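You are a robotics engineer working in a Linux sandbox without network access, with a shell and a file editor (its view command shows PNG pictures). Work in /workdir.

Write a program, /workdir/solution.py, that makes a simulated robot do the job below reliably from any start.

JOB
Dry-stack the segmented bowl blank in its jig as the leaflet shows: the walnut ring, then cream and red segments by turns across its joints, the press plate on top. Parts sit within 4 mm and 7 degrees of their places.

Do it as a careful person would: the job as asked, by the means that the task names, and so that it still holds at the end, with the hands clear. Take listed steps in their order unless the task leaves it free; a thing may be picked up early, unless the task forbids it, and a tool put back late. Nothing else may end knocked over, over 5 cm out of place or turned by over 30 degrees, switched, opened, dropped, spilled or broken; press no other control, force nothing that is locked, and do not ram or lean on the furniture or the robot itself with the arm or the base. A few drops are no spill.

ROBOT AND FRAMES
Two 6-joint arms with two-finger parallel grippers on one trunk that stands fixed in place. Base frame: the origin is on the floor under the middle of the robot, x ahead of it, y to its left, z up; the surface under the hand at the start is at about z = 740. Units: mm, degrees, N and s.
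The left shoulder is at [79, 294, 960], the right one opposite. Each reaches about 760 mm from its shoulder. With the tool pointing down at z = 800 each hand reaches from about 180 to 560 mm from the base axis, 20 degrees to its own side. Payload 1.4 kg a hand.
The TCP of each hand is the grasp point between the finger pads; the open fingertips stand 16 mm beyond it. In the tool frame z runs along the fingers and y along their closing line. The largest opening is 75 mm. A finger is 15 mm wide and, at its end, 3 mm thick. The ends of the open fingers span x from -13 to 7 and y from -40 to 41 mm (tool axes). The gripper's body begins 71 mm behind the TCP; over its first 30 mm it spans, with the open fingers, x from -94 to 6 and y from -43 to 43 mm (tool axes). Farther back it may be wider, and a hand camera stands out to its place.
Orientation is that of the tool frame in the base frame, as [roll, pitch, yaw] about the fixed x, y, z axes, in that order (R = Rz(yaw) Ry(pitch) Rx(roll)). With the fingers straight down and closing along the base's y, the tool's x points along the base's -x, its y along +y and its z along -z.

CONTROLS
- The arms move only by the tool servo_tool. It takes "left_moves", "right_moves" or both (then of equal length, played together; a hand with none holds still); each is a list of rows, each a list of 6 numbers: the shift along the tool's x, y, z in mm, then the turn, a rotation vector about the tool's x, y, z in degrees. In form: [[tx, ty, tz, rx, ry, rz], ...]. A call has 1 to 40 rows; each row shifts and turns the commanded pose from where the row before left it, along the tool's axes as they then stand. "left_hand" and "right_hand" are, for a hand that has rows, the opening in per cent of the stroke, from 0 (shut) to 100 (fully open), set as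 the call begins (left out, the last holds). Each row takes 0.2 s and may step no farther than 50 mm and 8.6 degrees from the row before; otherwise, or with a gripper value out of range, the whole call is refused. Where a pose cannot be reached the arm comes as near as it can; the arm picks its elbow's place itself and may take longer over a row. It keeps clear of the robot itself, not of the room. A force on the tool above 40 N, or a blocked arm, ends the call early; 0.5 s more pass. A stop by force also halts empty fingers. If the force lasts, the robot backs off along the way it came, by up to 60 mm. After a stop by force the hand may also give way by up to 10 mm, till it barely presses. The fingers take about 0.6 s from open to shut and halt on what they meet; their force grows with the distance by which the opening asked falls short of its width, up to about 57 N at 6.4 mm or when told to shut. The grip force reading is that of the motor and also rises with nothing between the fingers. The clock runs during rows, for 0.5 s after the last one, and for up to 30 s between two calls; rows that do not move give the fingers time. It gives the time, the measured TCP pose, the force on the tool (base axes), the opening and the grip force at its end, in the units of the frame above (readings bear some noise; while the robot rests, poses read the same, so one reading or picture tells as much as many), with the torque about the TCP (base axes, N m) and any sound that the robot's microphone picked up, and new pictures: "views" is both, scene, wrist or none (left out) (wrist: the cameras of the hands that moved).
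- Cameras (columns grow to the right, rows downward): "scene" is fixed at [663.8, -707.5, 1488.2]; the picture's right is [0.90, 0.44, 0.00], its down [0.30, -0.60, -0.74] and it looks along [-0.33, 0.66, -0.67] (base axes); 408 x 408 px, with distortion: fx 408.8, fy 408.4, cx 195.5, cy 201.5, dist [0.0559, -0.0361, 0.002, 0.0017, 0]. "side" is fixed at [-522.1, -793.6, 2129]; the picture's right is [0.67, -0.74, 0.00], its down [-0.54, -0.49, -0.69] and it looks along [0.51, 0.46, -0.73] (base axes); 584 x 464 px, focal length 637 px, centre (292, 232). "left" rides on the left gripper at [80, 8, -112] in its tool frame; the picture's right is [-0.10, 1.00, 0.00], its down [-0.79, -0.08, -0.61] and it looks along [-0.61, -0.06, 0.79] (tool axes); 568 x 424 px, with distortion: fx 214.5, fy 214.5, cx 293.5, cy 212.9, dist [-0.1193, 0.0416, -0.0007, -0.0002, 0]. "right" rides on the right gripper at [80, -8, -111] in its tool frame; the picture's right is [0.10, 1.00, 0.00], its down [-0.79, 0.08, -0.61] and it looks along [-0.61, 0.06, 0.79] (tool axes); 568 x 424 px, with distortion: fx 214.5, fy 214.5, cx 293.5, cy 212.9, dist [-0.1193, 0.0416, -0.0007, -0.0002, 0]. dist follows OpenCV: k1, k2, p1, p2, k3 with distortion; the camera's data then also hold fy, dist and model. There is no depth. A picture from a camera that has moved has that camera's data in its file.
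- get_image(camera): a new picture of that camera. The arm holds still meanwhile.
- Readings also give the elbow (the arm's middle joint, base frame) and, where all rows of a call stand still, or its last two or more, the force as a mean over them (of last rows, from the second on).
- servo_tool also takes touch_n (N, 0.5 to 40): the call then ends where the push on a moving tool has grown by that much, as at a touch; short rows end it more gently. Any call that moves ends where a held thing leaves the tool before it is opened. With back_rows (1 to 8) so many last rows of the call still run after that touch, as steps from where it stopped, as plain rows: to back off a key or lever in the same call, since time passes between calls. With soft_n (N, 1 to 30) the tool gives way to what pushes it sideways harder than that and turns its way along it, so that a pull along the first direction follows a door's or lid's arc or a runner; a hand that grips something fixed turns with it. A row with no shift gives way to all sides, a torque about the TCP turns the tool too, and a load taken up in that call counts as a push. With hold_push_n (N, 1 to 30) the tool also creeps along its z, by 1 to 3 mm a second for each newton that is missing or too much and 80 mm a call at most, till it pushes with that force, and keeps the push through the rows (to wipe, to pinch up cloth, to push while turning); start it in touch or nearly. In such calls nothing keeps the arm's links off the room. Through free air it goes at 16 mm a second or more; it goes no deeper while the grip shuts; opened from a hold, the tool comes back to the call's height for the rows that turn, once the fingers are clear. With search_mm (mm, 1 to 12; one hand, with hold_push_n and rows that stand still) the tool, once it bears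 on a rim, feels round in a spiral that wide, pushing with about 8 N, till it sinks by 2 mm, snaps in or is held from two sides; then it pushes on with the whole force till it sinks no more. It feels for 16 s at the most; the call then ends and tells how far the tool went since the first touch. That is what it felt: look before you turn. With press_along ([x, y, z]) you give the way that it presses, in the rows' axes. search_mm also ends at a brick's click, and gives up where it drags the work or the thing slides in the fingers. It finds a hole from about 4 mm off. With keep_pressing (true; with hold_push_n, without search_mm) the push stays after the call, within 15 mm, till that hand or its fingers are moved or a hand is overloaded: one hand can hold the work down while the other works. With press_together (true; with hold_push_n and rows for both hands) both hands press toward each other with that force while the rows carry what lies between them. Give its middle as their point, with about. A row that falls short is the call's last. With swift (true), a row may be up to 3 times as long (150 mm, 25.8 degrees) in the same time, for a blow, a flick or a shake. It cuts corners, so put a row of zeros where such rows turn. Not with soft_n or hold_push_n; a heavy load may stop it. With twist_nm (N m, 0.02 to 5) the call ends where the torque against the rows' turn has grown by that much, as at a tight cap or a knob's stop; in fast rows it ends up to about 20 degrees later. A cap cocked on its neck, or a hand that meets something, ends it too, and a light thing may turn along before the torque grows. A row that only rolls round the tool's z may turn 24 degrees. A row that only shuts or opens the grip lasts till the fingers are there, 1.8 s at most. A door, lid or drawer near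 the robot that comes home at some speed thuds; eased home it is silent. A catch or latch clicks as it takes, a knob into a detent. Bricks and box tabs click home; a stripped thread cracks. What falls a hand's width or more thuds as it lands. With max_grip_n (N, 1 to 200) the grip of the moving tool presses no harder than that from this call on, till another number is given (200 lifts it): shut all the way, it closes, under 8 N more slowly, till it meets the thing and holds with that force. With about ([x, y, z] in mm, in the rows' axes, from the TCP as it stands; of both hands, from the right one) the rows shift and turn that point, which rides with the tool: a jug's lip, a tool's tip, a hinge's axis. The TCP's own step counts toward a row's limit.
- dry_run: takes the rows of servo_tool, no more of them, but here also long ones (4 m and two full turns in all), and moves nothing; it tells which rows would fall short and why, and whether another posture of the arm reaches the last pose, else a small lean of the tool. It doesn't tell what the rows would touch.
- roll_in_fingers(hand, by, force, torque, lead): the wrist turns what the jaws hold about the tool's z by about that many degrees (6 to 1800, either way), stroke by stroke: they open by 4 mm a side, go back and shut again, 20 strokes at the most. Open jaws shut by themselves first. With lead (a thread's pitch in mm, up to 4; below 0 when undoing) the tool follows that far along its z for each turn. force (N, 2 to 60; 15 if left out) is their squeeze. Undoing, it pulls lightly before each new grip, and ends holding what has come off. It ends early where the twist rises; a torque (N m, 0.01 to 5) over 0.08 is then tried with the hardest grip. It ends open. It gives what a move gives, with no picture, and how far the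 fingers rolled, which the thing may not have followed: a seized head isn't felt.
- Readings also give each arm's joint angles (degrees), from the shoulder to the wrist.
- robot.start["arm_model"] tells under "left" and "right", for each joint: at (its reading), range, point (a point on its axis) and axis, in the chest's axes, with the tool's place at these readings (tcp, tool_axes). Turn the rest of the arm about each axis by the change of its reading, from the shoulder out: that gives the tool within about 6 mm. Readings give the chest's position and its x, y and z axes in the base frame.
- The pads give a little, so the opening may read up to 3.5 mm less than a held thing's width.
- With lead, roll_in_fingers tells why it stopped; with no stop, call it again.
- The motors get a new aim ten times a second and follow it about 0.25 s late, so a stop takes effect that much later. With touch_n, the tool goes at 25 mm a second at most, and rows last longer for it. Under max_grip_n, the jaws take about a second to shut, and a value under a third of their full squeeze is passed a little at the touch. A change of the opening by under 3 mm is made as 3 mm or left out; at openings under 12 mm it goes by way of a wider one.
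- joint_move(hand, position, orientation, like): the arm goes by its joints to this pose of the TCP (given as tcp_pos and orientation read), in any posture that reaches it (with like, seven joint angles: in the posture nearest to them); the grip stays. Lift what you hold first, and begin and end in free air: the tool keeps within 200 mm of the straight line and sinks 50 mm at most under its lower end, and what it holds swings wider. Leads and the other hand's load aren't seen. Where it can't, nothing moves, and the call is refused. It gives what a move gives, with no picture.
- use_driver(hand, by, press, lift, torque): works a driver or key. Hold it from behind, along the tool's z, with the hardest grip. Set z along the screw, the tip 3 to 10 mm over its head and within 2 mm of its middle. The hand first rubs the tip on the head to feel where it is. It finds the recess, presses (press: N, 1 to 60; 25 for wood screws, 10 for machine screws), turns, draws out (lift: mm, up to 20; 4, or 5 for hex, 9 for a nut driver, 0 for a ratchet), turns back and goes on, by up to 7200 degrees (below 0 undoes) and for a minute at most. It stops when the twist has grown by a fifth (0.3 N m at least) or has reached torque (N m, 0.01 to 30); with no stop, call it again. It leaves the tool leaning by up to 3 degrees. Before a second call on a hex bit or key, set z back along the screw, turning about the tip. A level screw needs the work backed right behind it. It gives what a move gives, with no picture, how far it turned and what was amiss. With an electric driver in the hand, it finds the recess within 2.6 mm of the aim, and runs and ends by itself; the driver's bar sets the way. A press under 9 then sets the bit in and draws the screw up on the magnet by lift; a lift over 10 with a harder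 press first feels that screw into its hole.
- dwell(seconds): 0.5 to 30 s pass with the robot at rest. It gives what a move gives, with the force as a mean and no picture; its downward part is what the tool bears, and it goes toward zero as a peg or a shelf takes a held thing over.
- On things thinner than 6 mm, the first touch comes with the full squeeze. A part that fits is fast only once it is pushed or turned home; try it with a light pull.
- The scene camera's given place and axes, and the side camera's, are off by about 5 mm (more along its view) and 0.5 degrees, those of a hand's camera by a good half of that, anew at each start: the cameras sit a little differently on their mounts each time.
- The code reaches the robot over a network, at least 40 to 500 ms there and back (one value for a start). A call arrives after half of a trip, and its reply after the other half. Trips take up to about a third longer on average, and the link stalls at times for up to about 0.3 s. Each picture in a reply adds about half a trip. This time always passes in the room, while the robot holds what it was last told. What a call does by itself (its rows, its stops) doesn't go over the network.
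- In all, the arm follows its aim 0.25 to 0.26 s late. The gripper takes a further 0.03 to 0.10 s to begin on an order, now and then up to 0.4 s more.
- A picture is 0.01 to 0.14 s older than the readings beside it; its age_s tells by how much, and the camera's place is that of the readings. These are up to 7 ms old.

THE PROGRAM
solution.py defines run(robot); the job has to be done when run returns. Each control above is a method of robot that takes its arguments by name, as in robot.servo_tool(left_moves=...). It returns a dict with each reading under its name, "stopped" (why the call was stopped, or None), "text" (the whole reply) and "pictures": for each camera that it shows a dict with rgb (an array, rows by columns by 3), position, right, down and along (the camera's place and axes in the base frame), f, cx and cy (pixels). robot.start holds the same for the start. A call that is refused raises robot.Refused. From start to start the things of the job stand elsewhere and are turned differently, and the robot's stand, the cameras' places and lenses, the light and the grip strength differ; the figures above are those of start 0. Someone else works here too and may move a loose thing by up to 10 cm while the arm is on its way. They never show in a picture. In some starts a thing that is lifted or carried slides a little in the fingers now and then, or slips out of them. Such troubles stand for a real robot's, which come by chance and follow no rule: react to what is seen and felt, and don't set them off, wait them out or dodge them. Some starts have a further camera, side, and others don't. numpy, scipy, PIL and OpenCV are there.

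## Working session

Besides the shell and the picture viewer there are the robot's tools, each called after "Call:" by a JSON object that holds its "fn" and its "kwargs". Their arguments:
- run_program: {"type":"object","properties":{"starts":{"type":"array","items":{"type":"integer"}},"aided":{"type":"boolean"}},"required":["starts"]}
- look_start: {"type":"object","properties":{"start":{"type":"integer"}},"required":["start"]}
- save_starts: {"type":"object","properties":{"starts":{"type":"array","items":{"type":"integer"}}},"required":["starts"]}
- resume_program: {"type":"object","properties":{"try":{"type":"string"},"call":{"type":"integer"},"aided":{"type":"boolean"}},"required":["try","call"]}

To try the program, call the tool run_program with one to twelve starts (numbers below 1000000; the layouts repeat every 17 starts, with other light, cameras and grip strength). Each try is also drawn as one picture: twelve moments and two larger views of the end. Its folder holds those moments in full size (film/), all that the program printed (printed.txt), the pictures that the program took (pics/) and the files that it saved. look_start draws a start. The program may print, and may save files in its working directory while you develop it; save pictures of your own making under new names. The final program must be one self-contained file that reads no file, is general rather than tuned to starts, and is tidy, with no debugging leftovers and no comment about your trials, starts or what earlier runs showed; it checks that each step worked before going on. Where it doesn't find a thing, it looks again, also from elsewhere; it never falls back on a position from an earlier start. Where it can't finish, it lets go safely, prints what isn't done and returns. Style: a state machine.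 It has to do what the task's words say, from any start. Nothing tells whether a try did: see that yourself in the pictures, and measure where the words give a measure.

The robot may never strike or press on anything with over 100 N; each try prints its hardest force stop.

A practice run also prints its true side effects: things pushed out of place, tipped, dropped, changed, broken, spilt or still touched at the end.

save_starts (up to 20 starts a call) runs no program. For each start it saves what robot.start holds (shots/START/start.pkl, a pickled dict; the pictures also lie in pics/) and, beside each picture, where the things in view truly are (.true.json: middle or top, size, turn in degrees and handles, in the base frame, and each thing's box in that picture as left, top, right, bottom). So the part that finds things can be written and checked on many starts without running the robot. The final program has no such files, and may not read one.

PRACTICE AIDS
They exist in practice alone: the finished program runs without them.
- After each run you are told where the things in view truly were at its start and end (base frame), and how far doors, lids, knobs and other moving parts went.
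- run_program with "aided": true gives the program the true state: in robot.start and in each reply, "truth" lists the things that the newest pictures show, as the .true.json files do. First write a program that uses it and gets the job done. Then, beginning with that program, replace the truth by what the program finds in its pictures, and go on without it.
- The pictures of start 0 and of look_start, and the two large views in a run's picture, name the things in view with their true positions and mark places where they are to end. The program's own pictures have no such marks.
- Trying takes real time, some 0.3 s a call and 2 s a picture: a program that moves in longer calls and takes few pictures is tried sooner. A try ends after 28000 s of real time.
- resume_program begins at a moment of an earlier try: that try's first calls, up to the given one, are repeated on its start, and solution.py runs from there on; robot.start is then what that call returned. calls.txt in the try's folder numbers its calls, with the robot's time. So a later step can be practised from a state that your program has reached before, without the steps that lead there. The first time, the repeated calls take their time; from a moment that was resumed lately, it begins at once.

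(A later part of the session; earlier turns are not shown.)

```bash
cd /workdir && cat src/25_finding.py
```

```text
# ---------------------------------------------------------- finding things

class Thing:
    def __init__(self, kind, pose, merit=0.0, shape=None):
        self.kind, self.pose, self.merit = kind, pose, merit
        self.shape = shape or SHAPES[kind]

    @property
    def position(self):
        return self.pose[:3, 3]

    @property
    def tilt(self):
        return angle_between(self.pose[:3, 2], Z)

    @property
    def corners(self):
        return carry(self.pose, self.shape.corners)

    def distance(self, points):
        return self.shape.distance(carry(inverse(self.pose), points))

    def gap(self, point):
        """The level distance from its middle to a point."""
        return np.hypot(*(self.position - point)[:2])


def silhouette(view, solids):
    mask = np.zeros(view.unobstructed.shape, np.uint8)
    for corners in solids:
        if ((corners - view.eye) @ view.pose[:3, 2]).min() > 10:
            cv2.fillConvexPoly(mask, cv2.convexHull((16 * view.project(corners)).astype(np.int32)), 1, shift=4)
    return mask


def resting_turns():
    """The ways in which a segment may lie: flat, propped on something, or upright."""
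    rests = [np.eye(4), turn(90 * X), turn(-90 * X), turn(90 * X) @ turn(112.5 * Z)]
    rests += [turn(tilt * direction(axis)) for tilt in (17, 30) for axis in range(0, 360, 45)]
    return np.array([turn(yaw * Z) @ rest for rest in rests for yaw in range(0, 360, 10)])


RESTING_TURNS = resting_turns()
LIES_FLAT = RESTING_TURNS[:, 2, 2] > 0.999
COMPASS = np.array([direction(angle)[:2] for angle in range(0, 360, 15)])
SEGMENT_FACES = np.array([[3, 2, 1, 0], [4, 5, 6, 7], [0, 1, 5, 4], [1, 2, 6, 5], [2, 3, 7, 6], [3, 0, 4, 7]])
UNSEEN, DOUBTFUL, CONVINCING, FAIR, SURE = 0.35, 0.53, 0.6, 0.68, 0.8  # merits


def distinct(poses, count, apart=22):
    """The first few poses that differ from all before them."""
    chosen = []
    for pose in poses:
        if len(chosen) < count and all(np.linalg.norm(step_between(other, pose)) > apart for other in chosen):
            chosen.append(pose)
    return chosen


def patches(mask):
    """The separate patches of a mask that are large enough to be of a segment."""
    count, labels, stats, _ = cv2.connectedComponentsWithStats(
        cv2.morphologyEx(mask.astype(np.uint8), cv2.MORPH_OPEN, disc(3)), connectivity=4)
    return [(labels == label).astype(np.uint8) for label in range(1, count)
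            if 100 < stats[label, cv2.CC_STAT_AREA] < 20000]


def matching_poses(view, patch, corners, height):
    """The resting poses in which the outline of these corners best matches that of the patch."""
    rays = view.rays[patch > cv2.erode(patch, disc(1))]
    sight = unit(unit(rays).mean(0))
    centre = view.eye + sight * (height - view.eye[2]) / sight[2]
    across = unit(np.cross(sight, view.pose[:3, 1]))
    screen = np.array([across, np.cross(sight, across)])

    def extents(lines):
        flat = lines @ screen.T * (np.linalg.norm(centre - view.eye) / (lines @ sight))[..., None]
        return (flat @ COMPASS.T).max(-2)

    miss = extents(rays) - extents(centre + corners - view.eye)
    offsets = 2 * miss @ COMPASS / len(COMPASS)
    miss -= offsets @ COMPASS.T
    cost = np.hypot(miss.std(1), 0.35 * miss.mean(1)) - 0.5 * LIES_FLAT
    lines = centre + offsets @ screen - view.eye
    places = view.eye + lines * (height - view.eye[2]) / lines[:, 2:]
    return distinct([shift(places[best]) @ RESTING_TURNS[best] for best in np.argsort(cost)[:60]
                     if cost[best] < min(3.2, cost.min() + 1.2)], 5)


def face_normals(faces):
    return unit(np.cross(faces[..., 2, :] - faces[..., 0, :], faces[..., 3, :] - faces[..., 1, :]))


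def resting_corners(kind):
    return np.einsum('bij,cj->bci', RESTING_TURNS[:, :3, :3], SHAPES[kind].corners)


def poses_by_outline(view, kind, patch, height):
    return matching_poses(view, patch, resting_corners(kind), height)


def poses_by_top(view, kind, patch, height):
    """Takes each plain region of the patch for a segment's upper face."""
    faces = resting_corners(kind)[:, SEGMENT_FACES]
    tops = faces[np.arange(len(faces)), face_normals(faces)[..., 2].argmax(1)]
    plain = view.smooth('edges', 0.8) @ [1, 0, 1] < 0.4
    return [pose for region in patches(patch & plain)
            for pose in matching_poses(view, cv2.dilate(region, disc(2)), tops, height)]


def poses_by_sweep(view, kind, patch, height):
    """The poses of a flat segment, anywhere on the patch, whose top best matches the picture's edges."""
    rays = view.rays[cv2.erode(patch, disc(3)) > 0]
    places = view.eye + rays * (height + THICKNESS / 2 - view.eye[2]) / rays[:, 2:]
    centres = np.unique((places / 3).round(), axis=0) * [3, 3, 0] + height * Z
    if not 0 < len(centres) < 700:
        return []
    shape, turns = SHAPES[kind], RESTING_TURNS[LIES_FLAT]
    upper = shape.points[:, 2] > THICKNESS / 2 - 0.1
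    points, tangents = (np.einsum('bij,pj->bpi', turns[:, :3, :3], v[upper]) for v in (shape.points, shape.tangents))
    middle = centres.mean(0) + points
    x, y = np.moveaxis(unit(view.project(middle + tangents) - view.project(middle)), -1, 0)
    tensor = sample(view.smooth('edges', 1.6), view.project(centres[:, None, None] + points))
    score = np.einsum('cbpk,bpk->cb', tensor, np.dstack([y * y - 0.25, -x * y, x * x - 0.25]))
    ranking = zip(*np.unravel_index(np.argsort(-score, axis=None)[:80], score.shape))
    return distinct([shift(centres[c]) @ turns[b] for c, b in ranking], 4)


def top_up(pose):
    """A segment is the same either way up."""
    return pose if pose[2, 2] >= 0 else pose @ turn(180 * Y)


def judge(view, kind, fit, others):
    """The part as fitted, with a merit for how well its edges and its colour explain the picture."""
    if kind == 'plate':
        return judge_plate(view, fit)
    segment = Thing(kind, top_up(fit.pose))
    faces = segment.corners[SEGMENT_FACES]
    top, body = (silhouette(view, [part]) for part in (faces[face_normals(faces)[:, 2].argmax()], segment.corners))
    in_front = [thing.corners for thing in others if thing.kind == kind or thing.position[2] > segment.position[2] + 6]
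    open_to_view = view.unobstructed & (silhouette(view, in_front) == 0)
    inside = (3 * cv2.erode(top, disc(1)) + cv2.erode(body, disc(1))) * open_to_view
    around = (cv2.dilate(body, disc(4)) > cv2.dilate(body, disc(1))) & open_to_view
    if inside.sum() > 40 and around.any():
        tint = view.tints[kind]
        colour = ramp(np.average(tint, weights=inside), 0.2, 0.92) - 0.3 * tint[around].mean()
        sunk = view.table - segment.corners[:, 2].min()
        segment.merit = fit.support * colour - 0.07 * ramp(segment.tilt, 4, 10) - 0.3 * ramp(sunk, 6, 14)
    return segment


def lie_doubt(pose, level, height):
    """How far a segment may be off this pose; one that seems to lie flat is taken to."""
    tilt = 0.7 if pose[2, 2] > 0.997 else 5.0
    return spread(level, level, height, tilt, tilt, 6)


def try_pose(view, kind, pose, known):
    sight = (pose[:3, 3] - view.eye) / (pose[2, 3] - view.eye[2])
    doubt = lie_doubt(pose, 2, 1)
    doubt[:3, :3] += 6 ** 2 * np.outer(sight, sight)
    return judge(view, kind, locate(view, SHAPES[kind], pose, doubt, known), known)


def guess_segments(view, kind, known, heights, near=None):
    """Every fair reading of the patches of one colour as segments, but for the known things."""
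    mask = (view.tints[kind] > 0.5) & view.workplace
    mask &= cv2.dilate(silhouette(view, [thing.corners for thing in known if thing.kind == kind]), disc(2)) == 0
    if near is not None:
        mask &= silhouette(view, [near + box((-45, -45, -15), (45, 45, 15))]) > 0
    guesses = []
    for patch in patches(mask):
        patch = cv2.dilate(patch, disc(3)) & mask
        for method, height in itertools.product((poses_by_outline, poses_by_top, poses_by_sweep), heights):
            if cv2.erode(patch, disc(3)).sum() > 20:
                tried = [try_pose(view, kind, pose, known) for pose in method(view, kind, patch, height)]
                guesses += [guess for guess in tried if guess.merit > CONVINCING]
                explained = silhouette(view, [guess.corners for guess in tried if guess.merit > SURE])
                patch = patch & (cv2.dilate(explained, disc(2)) == 0)
    return [guess for guess in guesses if near is None or guess.gap(near) < 30]


def cross_check(views, guess, known):
    """The guess refined by all the views that show its place well; its merit is their mean."""
    pose, doubt, merits = guess.pose, lie_doubt(guess.pose, 4, 4), []
    for view in sorted(views, key=lambda view: np.linalg.norm(view.eye - guess.position)):
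        if len(merits) < 4 and view.shows_all(guess.corners):
            fit = locate(view, guess.shape, pose, doubt, known)
            merits.append(judge(view, guess.kind, fit, known).merit)
            if merits[-1] > CONVINCING:
                pose, doubt = fit.pose, fit.covariance + lie_doubt(pose, 4, 4) / 9
    return Thing(guess.kind, pose, np.maximum([guess.merit, *merits], UNSEEN).mean())


def find_segments(views, kind, known, heights):
    """The segments of one kind that the views agree on, the surest first."""
    guesses = [guess for view in views for guess in guess_segments(view, kind, known, heights)]
    guesses.sort(key=lambda guess: -guess.merit)
    poses, found = distinct([guess.pose for guess in guesses], 60, 16), []
    guesses = [guess for guess in guesses if any(guess.pose is pose for pose in poses)]
    for segment in sorted((cross_check(views, guess, known) for guess in guesses), key=lambda found: -found.merit):
        if segment.merit > CONVINCING and all(other.distance(segment.position) > 7.5 for other in [*known, *found]):
            found.append(segment)
    return found


def confirm(views, kind, pose, doubt, others, handicap=0.0):
    """The part drawn onto the nearest edges of these views; its merit is their mean."""
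    fits = [refine(view, SHAPES[kind], pose, pose, doubt, others) for view in views]
    merits = np.maximum([judge(view, kind, fit, others).merit for view, fit in zip(views, fits)], UNSEEN)
    step = np.average([step_between(pose, fit.pose) for fit in fits], 0, merits ** 4)
    return Thing(kind, top_up(moved(pose, step)), merits.mean() - handicap)


def best_of(guesses):
    return max(guesses, key=lambda guess: guess.merit)


def hold_doubt(tool):
    """How far a held part may be from where it was gripped; the pads leave it little play across them."""
    axes = np.kron(np.eye(2), tool[:3, :3])
    return axes @ spread(1.2, 0.7, 1.5, 0.5, 0.7, 0.6) @ axes.T


SLIDES = np.array([[x, 0, z, 0, swing, 0] for x in range(-12, 13) for z in range(-6, 11) for swing in range(-6, 7, 3)])


def find_slide(view, shape, hold):
    """The part's pose in the tool's frame: as gripped, unless slid or swung it explains the picture far better."""
    def oddness(fit):
        return np.linalg.norm(step_between(gripped, fit.pose) / [6, 6, 6, 12, 12, 12])

    def worth(fit):
        return fit.support * min(fit.count / firm.count, 1) - 0.04 * oddness(fit)

    gripped, doubt = view.tool @ hold, hold_doubt(view.tool)
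    firm = locate(view, shape, gripped, doubt)
    if firm.support > 0.92 or firm.count < FEWEST_PIECES:
        return hold
    seeds, steps = [], SLIDES @ np.kron(np.eye(2), view.tool[:3, :3].T)
    for swing in (0, -15, 15):
        pose = moved(gripped, np.r_[0, 0, 0, swing * view.tool[:3, 1]])
        outline = Outline(view, shape, pose, ())
        if outline.count >= FEWEST_PIECES:
            score = outline.match(view, steps, 0.8) - 0.005 * np.linalg.norm(SLIDES[:, :3], axis=1)
            seeds += distinct((moved(pose, steps[best]) for best in np.argsort(-score)[:60]), 5, 5)
    slid = max((refine(view, shape, seed, seed, 4 * doubt) for seed in seeds), key=worth)
    return inverse(view.tool) @ slid.pose if worth(slid) > firm.support + 0.07 else hold


KERNEL = CELL * np.dstack(np.meshgrid(*[np.arange(-36, 37)] * 2, indexing='ij'))
KERNEL_RADIUS = np.linalg.norm(KERNEL, axis=-1)


def ring_mean(layer, seen, inner, outer, weights=1.0):
    """For each cell, the layer's mean on a ring about it; what isn't seen counts for a little against."""
    ring = (KERNEL_RADIUS >= inner) & (KERNEL_RADIUS <= outer)
    total, share = (cv2.filter2D(image.astype(np.float32), -1, (kernel / ring.sum()).astype(np.float32),
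                                 borderType=cv2.BORDER_CONSTANT)
                    for image, kernel in ((layer * seen, ring * weights), (seen, ring)))
    return total / (share + 0.25)


def peaks(score, count=3):
    for _ in range(count):
        place = GRID[np.unravel_index(score.argmax(), score.shape)]
        yield place
        score = np.where(np.linalg.norm(GRID - place, axis=-1) < 40, score.min(), score)


def loaded_jig(load):
    """The jig and what lies on it as one shape; the load's poses are in the jig's frame."""
    things, pieces = [Thing('jig', np.eye(4)), *load], []
    for thing in things:
        shape, axes = thing.shape, thing.pose[:3, :3].T
        points = carry(thing.pose, shape.points)
        plain = [other.distance(points) > JOINT for other in things if other.shape is shape and other is not thing]
        pieces += itertools.compress(zip(points, shape.tangents @ axes, shape.normals @ axes, shape.others @ axes,
                                         shape.tints, shape.spans), np.all([np.ones(len(points)), *plain], axis=0))
    return Shape([carry(thing.pose, solid) for thing in things for solid in thing.shape.solids], pieces)


def find_turn(view, load, pose):
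    """How far the jig is turned from this pose, as its load shows even where it hides the fence."""
    shape, doubt = loaded_jig(load), spread(1.5, 1.5, 1, 0.3, 0.3, 5)
    fits = [locate(view, shape, pose @ turn(yaw * Z), doubt) for yaw in (0, -14, 14, -28, 28)]
    turns = np.array([step_between(pose, fit.pose)[5] for fit in fits])
    return turns[np.argmax([fit.support for fit in fits] - 0.002 * np.abs(turns))]


def find_jig(view, last=None, load=()):
    """The fit of the jig, anywhere or round its last pose and turned nearly as it was; `load` rides on it."""
    floor, yaw = view.table + JIG_HEIGHT, 0.0 if last is None else heading(last[:3, 0])
    fence, seen = view.overhead(view.tints['fence'], floor + FENCE_HEIGHT)
    white, _ = view.overhead(view.tints['white'], floor)
    score = ring_mean(fence, seen, 57, 72) + ring_mean(white, seen, 72, 84) - ring_mean(white, seen, 92, 106)
    if load:
        score -= 10 * (np.linalg.norm(GRID - last[:2, 3], axis=-1) > 125)
    fits = []
    for place, extra in itertools.product(peaks(score), (0, -15, 15)):
        pose = shift([*place, floor]) @ turn((yaw + extra) * Z)
        others = [Thing(thing.kind, pose @ thing.pose) for thing in load]
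        doubt = spread(6, 6, 2, 0.6, 0.6, 6) if load else spread(8, 8, 8, 3, 3, 6)
        fits.append(locate(view, SHAPES['jig'], pose, doubt, others))
    best = max(fits, key=lambda fit: fit.support * min(fit.count, 90))
    if best.support < 0.75 or best.count < 45:
        return None
    best.pose = best.pose @ turn(-45 * round(step_between(turn(yaw * Z), best.pose)[5] / 45) * Z)
    if load:
        best.pose = best.pose @ turn(find_turn(view, load, best.pose) * Z)
    return best


def judge_plate(view, fit):
    top = view.project(carry(fit.pose, np.array([42 * direction(a) + PLATE_HEIGHT * Z for a in range(0, 360, 10)])))
    shown = view.shows(top)
    wood = np.maximum(view.tints['plate'], view.tints['table'])
    colour = sample(wood, top)[shown].mean() if fit.count > 30 and shown.any() else 0.0
    return Thing('plate', fit.pose, fit.support * ramp(colour, 0.0, 0.5))


def find_plates(views):
    """The plate, found by its round edge, as a list of one or none."""
    guesses = []
    for view in views:
        height = view.table + TRAY_HEIGHT
        light, seen = view.overhead(cv2.GaussianBlur(view.image.mean(-1), (0, 0), 1), height + PLATE_HEIGHT)
        slope = np.dstack(np.gradient(light))
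        slope /= np.linalg.norm(slope, axis=-1, keepdims=True) + 0.04
        score = -sum(ring_mean(slope[..., k], seen, 56, 64, unit(KERNEL)[..., k]) for k in (0, 1))
        for place in peaks(score):
            fit = locate(view, SHAPES['plate'], shift([*place, height]), spread(5, 5, 5, 2, 2, 0.1))
            guesses.append((judge_plate(view, fit), fit.count))
    plate = max(guesses, key=lambda guess: guess[0].merit * min(guess[1], 80))[0]
    return [plate] if plate.merit > CONVINCING else []


class Ground:
    """A map of the trays, and of how much level room there is at each place on them or on the table."""

    def __init__(self, views, table):
        self.table = table
        grey, bare = (self.vote(views, tint, height) for tint, height in (('tray', TRAY_HEIGHT), ('table', 0)))
        for operation, radius in ((cv2.MORPH_OPEN, 1), (cv2.MORPH_CLOSE, 12), (cv2.MORPH_OPEN, 14)):
            grey = cv2.morphologyEx(grey, operation, disc(radius))
        trays = np.zeros_like(grey)
        for contour in cv2.findContours(grey, cv2.RETR_EXTERNAL, cv2.CHAIN_APPROX_SIMPLE)[0]:
            cv2.fillConvexPoly(trays, cv2.boxPoints(cv2.minAreaRect(contour)).round().astype(np.int32), 1)
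        self.tray = cv2.dilate(trays, disc(2))
        levels = (cv2.medianBlur(bare, 5) * (1 - self.tray), cv2.erode(trays, disc(1)))
        self.room = CELL * np.max([cv2.distanceTransform(level, cv2.DIST_L2, 5) for level in levels], axis=0)

    def vote(self, views, tint, height):
        votes = 0.0
        for view in views:
            layer, seen = view.overhead(view.tints[tint], self.table + height)
            votes += seen * (layer - 0.5) / (np.sum((GRID - view.eye[:2]) ** 2, -1) + 200 ** 2) ** 2
        return (votes > 0).astype(np.uint8)

    def distance(self, points):
        cells = ((points[..., :2] - WORKPLACE[0]) / CELL).round().astype(int).clip(0, np.array(self.tray.shape) - 1)
        return points[..., 2] - self.table - TRAY_HEIGHT * self.tray[cells[..., 0], cells[..., 1]]
```

```bash
cd /workdir && cat src/30_calibration.py src/40_arm.py
```

```text
# ------------------------------------------------------------- calibration

NOMINAL_TABLE = 740.0
JOINT_PLAY = np.array([0.14, 0.06, 0.06, 0.08, 0.08, 0.08])


class Calibration:
    """How an arm and its camera truly lie.

    The values are the joints' offsets (6), the error of the TCP at a middle
    pose (3), the tilt of the arm's base (2) and the error of the camera's mount (6).
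    """

    TYPICAL = np.r_[0, 0.75, 0.15, np.zeros(7), -0.65, np.zeros(6)]
    DEVIATIONS = np.array([0.5, 0.4, 0.6, 2.5, 2.5, 2.5, 2, 2, 2, 0.3, 0.3, 2.5, 2.5, 2.5, 0.25, 0.25, 0.15])

    def __init__(self, side, given_mount):
        self.side, self.given_mount = side, given_mount
        self.middle = hand_pose([400, 300 * side, 820], 0)
        self.middle_joints = backward(side, self.middle)
        self.mount_prior = np.zeros(6), np.diag(1 / self.DEVIATIONS[11:])
        self.adopt(self.TYPICAL)

    def adopt(self, values):
        self.values = values.copy()
        self.mount = moved(self.given_mount, values[11:])
        self.base = turn([*values[9:11], 0])
        self.base[:3, 3] = self.middle[:3, 3] + values[6:9] - self.tool(self.middle_joints)[:3, 3]

    def correction(self, q):
        """The joints' offsets, and the sag of the wrist under the gripper's weight."""
        sag = np.zeros_like(q)
        sag[..., 3] = 0.5 * np.sin(np.radians(q[..., 1:4].sum(-1)))
        sag[..., 4] = 0.38 * np.cos(np.radians(q[..., 4]))
        return self.values[:6] + sag

    def tool(self, q):
        return self.base @ forward(self.side, q + self.correction(q))

    def joints(self, poses):
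        """The joint readings at which the tool truly has these poses."""
        true = backward(self.side, inverse(self.base) @ poses)
        return true - self.correction(true - self.correction(true))

    def prior_residuals(self):
        mean, root = self.mount_prior
        return np.r_[((self.values - self.TYPICAL) / self.DEVIATIONS)[:11], root @ (self.values[11:] - mean)]

    def jacobian(self, q, ahead=np.eye(4)):
        """How a frame that rides on the tool moves for a degree of each joint."""
        here = self.tool(q) @ ahead
        return np.array([step_between(here, self.tool(q + 0.01 * e) @ ahead) / 0.01 for e in np.eye(6)]).T


class Sighting:
    """The jig's pose before one arm's camera."""

    def __init__(self, calibration, q, view, fit):
        self.calibration, self.q = calibration, q
        self.jig = inverse(view.pose) @ fit.pose
        play = calibration.jacobian(q, calibration.mount @ self.jig) * JOINT_PLAY
        doubt = np.linalg.inv(fit.information + 1e-4 * np.eye(6)) + play @ play.T + spread(.2, .2, .4, .1, .1, .1)
        self.root = np.linalg.inv(np.linalg.cholesky(doubt))

    @property
    def pose(self):
        return self.calibration.tool(self.q) @ self.calibration.mount @ self.jig


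def tempered(residuals, limit):
    return residuals / np.sqrt(1 + np.sum(residuals ** 2, -1, keepdims=True) / limit ** 2)


def calibrate(calibrations, sightings):
    """Makes the jig lie level and, unless it was moved, in one place. Returns the table's height."""
    size = len(Calibration.DEVIATIONS)
    first_place = 2 * size + 1

    def residuals(unknowns, slack):
        for k, calibration in enumerate(calibrations):
            calibration.adopt(unknowns[k * size:(k + 1) * size])
        table, places = unknowns[2 * size], unknowns[first_place:].reshape(-1, 3)
        misses = [s.root @ step_between(shift([x, y, table + JIG_HEIGHT]) @ turn(yaw * Z), s.pose)
                  for s, (x, y, yaw) in zip(sightings, places)]
        return np.concatenate([*(c.prior_residuals() for c in calibrations), [(table - NOMINAL_TABLE) / 2],
                               tempered(np.array(misses), 6 + 10 * slack).ravel(),
                               tempered(np.diff(places, axis=0) / slack, 5).ravel()])

    poses = [s.pose for s in sightings]
    yaws = np.unwrap([heading(pose[:3, 0]) for pose in poses], period=360)
    unknowns = np.concatenate([*(c.values for c in calibrations), [NOMINAL_TABLE],
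                               *([*pose[:2, 3], yaw] for pose, yaw in zip(poses, yaws))])
    for slack in (4.0, 1.0, 0.3):
        unknowns = least_squares(residuals, unknowns, args=(slack,), max_nfev=6, x_scale='jac').x
    residuals(unknowns, slack)
    return unknowns[2 * size]


# -------------------------------------------------------------------- arms

class Mishap(Exception):
    """A step did not go as planned."""


SAFE_HEIGHT = JIG_HEIGHT + PIN_HEIGHT + 11
STRAIGHT_ELBOW = 13.7
LOWEST_JOINTS = np.array([-145.0, -85, 20, -87, 4, -117])
HIGHEST_JOINTS = np.array([170.0, 115, 172, 87, 176, 117])
BODY_MARGIN = 4.0
HAND_CORNERS = hand_corners(45)
NOTHING = np.zeros((0, 3))


class Arm:
    """One arm, steered joint by joint against its friction. Its poses are calibrated ones."""

    SAG = np.array([0, 0.16, 0.2, 0, 0, 0])
    FRICTION = np.array([0.38, 0.35, 0.75, 0.7, 0.75, 0.64])
    BREAKAWAY = np.array([0.6, 0.8, 0.8, 0.7, 0.95, 0.8])
    SHOULDER_DRAG = np.array([0, 0.0024, 0, 0, 0, 0])  # added to both for each mm of reach
    NUDGE_GAIN = np.array([0.3, 0.43, 0.4, 0.39, 0.4, 0.34])
    NUDGE_SCATTER = np.array([0.16, 0.2, 0.25, 0.1, 0.07, 0.07])

    def __init__(self, robot, name):
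        self.robot, self.name = robot, name
        self.side = 1 if name == 'left' else -1
        self.table = NOMINAL_TABLE
        self.take(robot.start)
        self.aim = self.q
        self.stickiness = np.zeros((6, 2))
        picture = robot.start['pictures'][name]
        self.lens = Lens(picture)
        camera = shift(picture['position'])
        camera[:3, :3] = Rotation.from_matrix(np.array([picture[k] for k in ('right', 'down', 'along')]).T).as_matrix()
        self.calibration = Calibration(self.side, inverse(forward(self.side, self.q)) @ camera)

    def take(self, reply):
        pose = shift(reply[self.name + '_tcp_pos'])
        pose[:3, :3] = Rotation.from_euler('xyz', reply[self.name + '_orientation'], degrees=True).as_matrix()
        self.q = backward(self.side, pose)
        self.opening, self.squeeze = reply[self.name + '_gripper_width'], reply[self.name + '_finger_force']

    @property
    def pose(self):
        return self.calibration.tool(self.q)

    @property
    def drag(self):
        return self.SHOULDER_DRAG * np.hypot(*(self.pose[:3, 3] - arm_base(self.side))[:2])

    def look(self):
        picture = self.robot.get_image(camera=self.name)['pictures'][self.name]
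        return View(picture['rgb'], self.lens, self.pose, self.calibration.mount, self.opening, self.table)

    def anchor(self):
        """Sets the commanded pose to where the arm is, so that it is known again."""
        self.aim = self.q
        pose = forward(self.side, self.q)
        try:
            self.take(self.robot.joint_move(
                hand=self.name, position=pose[:3, 3].tolist(), like=np.insert(self.q, 2, 0).tolist(),
                orientation=Rotation.from_matrix(pose[:3, :3]).as_euler('xyz', degrees=True).tolist()))
        except self.robot.Refused:
            pass

    def send(self, rows, **options):
        reply = self.robot.servo_tool(**{self.name + '_moves': rows}, **options)
        self.take(reply)
        if reply['stopped'] or 'out of reach' in reply['text']:
            self.anchor()
            raise Mishap(f"the {self.name} arm was stopped: {reply['stopped'] or 'out of reach'}")

    def play(self, path):
        """Commands these joint angles one after the other."""
        rows = []
        for goal in np.clip(path - self.SAG, LOWEST_JOINTS, HIGHEST_JOINTS):
            step = step_between(forward(self.side, self.aim), forward(self.side, goal))
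            count = int(max(np.linalg.norm(step[:3]) / 42, np.linalg.norm(step[3:]) / 8)) + 1
            for q in np.linspace(self.aim, goal, count + 1)[1:]:
                row = inverse(forward(self.side, self.aim)) @ forward(self.side, q)
                rows.append(step_between(np.eye(4), row).tolist())
                self.aim = q
        for first in range(0, len(rows), 40):
            self.send(rows[first:first + 40])
        if np.abs(self.q - self.aim).max() > 10:
            self.anchor()
            raise Mishap(f'the {self.name} arm did not get where it was sent')

    def follow(self, poses):
        """Goes through the poses, each joint's aim leading it by as much as friction holds it back."""
        path = np.vstack([self.q, self.calibration.joints(np.array(poses))])
        lead = (self.FRICTION + self.drag) * np.clip(np.diff(path, axis=0) * len(poses) / 0.3, -1, 1)
        ahead = path[1:] + lead
        self.play(np.vstack([ahead, ahead[-1], ahead[-1], path[-1]]))

    def glide(self, goal, pace=12.0):
        """Goes straight to the goal, by `pace` mm a row."""
        step = step_between(self.pose, goal)
        count = int(max(np.linalg.norm(step[:3]) / pace, np.linalg.norm(step[3:]) / 4)) + 1
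        self.follow([moved(self.pose, step * k / count) for k in range(1, count + 1)])

    def relax(self):
        """Stops pressing."""
        self.play(self.q[None])

    def settle(self, goal, level, height=2.0):
        """Nudges the joints till the hand is within these tolerances, or at last twice them; returns what is left."""
        weights = 1 / np.array([level, level, height, 1.0, 1.0, 1.5])
        for slack in (1, 1, 1, 1.2, 1.4, 1.6, 1.8, 2, 2):
            miss = step_between(self.pose, goal)
            if max(np.hypot(*miss[:2]) / level, abs(miss[2]) / height, np.linalg.norm(miss[3:]) / 2) < slack:
                break
            self.nudge(self.best_nudge(self.calibration.jacobian(self.q) * weights[:, None], miss * weights))
        return step_between(self.pose, goal)

    def best_nudge(self, jacobian, miss):
        """The joint change that is expected to leave the least miss; each joint that moves adds scatter."""
        choices = []
        for used in list(itertools.product((0, 1), repeat=6))[1:]:
            columns = jacobian * used
            change = np.linalg.solve(columns.T @ columns + 0.5 * np.eye(6), columns.T @ miss)
            change /= max(1, np.abs(change).max() / 1.2)
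            scatter = np.sum(columns ** 2 * (self.NUDGE_SCATTER ** 2 + (0.15 * change) ** 2))
            choices.append((np.sum((columns @ change - miss) ** 2) + scatter, change))
        return min(choices, key=lambda choice: choice[0])[1]

    def nudge(self, change):
        """A short pull beyond friction moves a joint by less than a steady one can."""
        start, sign = self.q, np.sign(change)
        way = (np.arange(6), (change > 0).astype(int))
        pull = sign * (self.BREAKAWAY + self.drag + self.stickiness[way]) + change / self.NUDGE_GAIN
        self.play(np.array([start + pull, start + change]))
        gained = self.q - start
        lacking = np.where(np.abs(gained) < 0.06, 0.15 * sign ** 2, 0.3 * sign * (change - gained) / self.NUDGE_GAIN)
        self.stickiness[way] = np.clip(self.stickiness[way] + lacking.clip(-0.2, 0.2), -0.4, 0.6)

    def lifted(self, pose, load=NOTHING):
        """The pose raised till hand and load clear everything on the table, clear of the robot and in reach."""
        lowest = carry(pose, np.vstack([HAND_CORNERS, load]))[:, 2].min()
        pose = shift(max(self.table + SAFE_HEIGHT - lowest, 0) * Z) @ pose
        for _ in range(20):
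            q = self.calibration.joints(pose)
            if self.body_room(q, self.opening) < 6:
                pose = shift(3 * X) @ pose
            elif q[2] < 28:
                pose = shift(-3 * direction(-self.side * q[0])) @ pose
            else:
                break
        return pose

    def travel(self, goal, load=NOTHING):
        """Goes to the goal, or to above it, at a safe height."""
        goal = self.lifted(goal, load)
        if np.linalg.norm(step_between(self.pose, goal) / [8, 8, 8, 3, 3, 3]) < 1.5:
            return
        if self.lifted(self.pose, load)[2, 3] > self.pose[2, 3] + 6:
            self.glide(self.lifted(self.pose, load))
        end = self.calibration.joints(goal)
        ends = np.array([self.pose[:3, 3], goal[:3, 3]]) - arm_base(self.side)
        nearest = min(240, *np.hypot(ends[:, 0], ends[:, 1]))
        count = int(max(np.linalg.norm(ends[1] - ends[0]) / 22, np.abs(end - self.q).max() / 5.5)) + 2
        poses = []
        for share in np.sin(np.linspace(0, np.pi / 2, count + 1)[1:]) ** 2:
            pose = self.calibration.tool(self.q + share * (end - self.q))
            place = ends[0] + share * (ends[1] - ends[0])
            place[:2] *= max(1, nearest / np.hypot(*place[:2]))
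            pose[:3, 3] = arm_base(self.side) + place
            poses.append(self.lifted(pose, load))
        self.follow(poses)

    def spread_fingers(self, width, rows=3):
        self.send([[0.0] * 6] * rows, **{self.name + '_hand': min(100.0, 100 * width / STROKE)}, max_grip_n=40)

    def body_room(self, q, opening):
        """How much nearer to the robot the hand may come at these joint angles, both as read and truly."""
        poses = np.array([forward(self.side, q), self.calibration.tool(q)])
        return body_distance(carry(poses, hand_corners(opening))).min((0, -1)) - BODY_MARGIN

    def strain(self, poses, opening, leeway=0):
        """How near these poses take the arm to its joints' ends and to the robot; infinite where too near.

        The straighter the elbow, the more the hand's height scatters.
        """
        q = self.calibration.joints(poses)
        room = np.c_[np.minimum(q - LOWEST_JOINTS, HIGHEST_JOINTS - q) - 4, np.full(len(q), 99.0)] + leeway
        close = (room.min(1) > 0) & (poses[:, 0, 3] < 380)
        room[close, 6] = self.body_room(q[close], opening) + leeway
        strain = ramp(room, np.array([8] * 6 + [15]), 0) ** 2 @ ([1] * 6 + [4])
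        return np.where(room.min(1) > 0, strain + (38 / (q[:, 2] - STRAIGHT_ELBOW)) ** 3, np.inf)

    def vantage(self, point, height, roll=0.0, lean=0.0):
        """A pose at that height over the point, or as near to it as the arm reaches."""
        offset = point - arm_base(self.side)
        yaw, reach = heading(offset), np.hypot(*offset[:2])
        level = arm_base(self.side) * [1, 1, 0] + (self.table + height) * Z
        radii = sorted(np.arange(200, 600, 10), key=lambda radius: abs(radius - reach))
        poses = np.array([hand_pose(level + radius * direction(yaw), yaw, lean, roll) for radius in radii])
        return poses[(self.strain(poses, STROKE, leeway=-4) < 8).argmax()]

    def look_down_on(self, point, roll):
        """A view from straight above the point, with the hand and its shadow to one side."""
        aside = 60 * direction(heading(point - arm_base(self.side)) + roll)
        self.travel(self.vantage(point + aside, 135, roll))
        return self.look()

    def park(self):
        self.travel(hand_pose(arm_base(self.side) + 250 * direction(25 * self.side) + 20 * Z, 25 * self.side))
```

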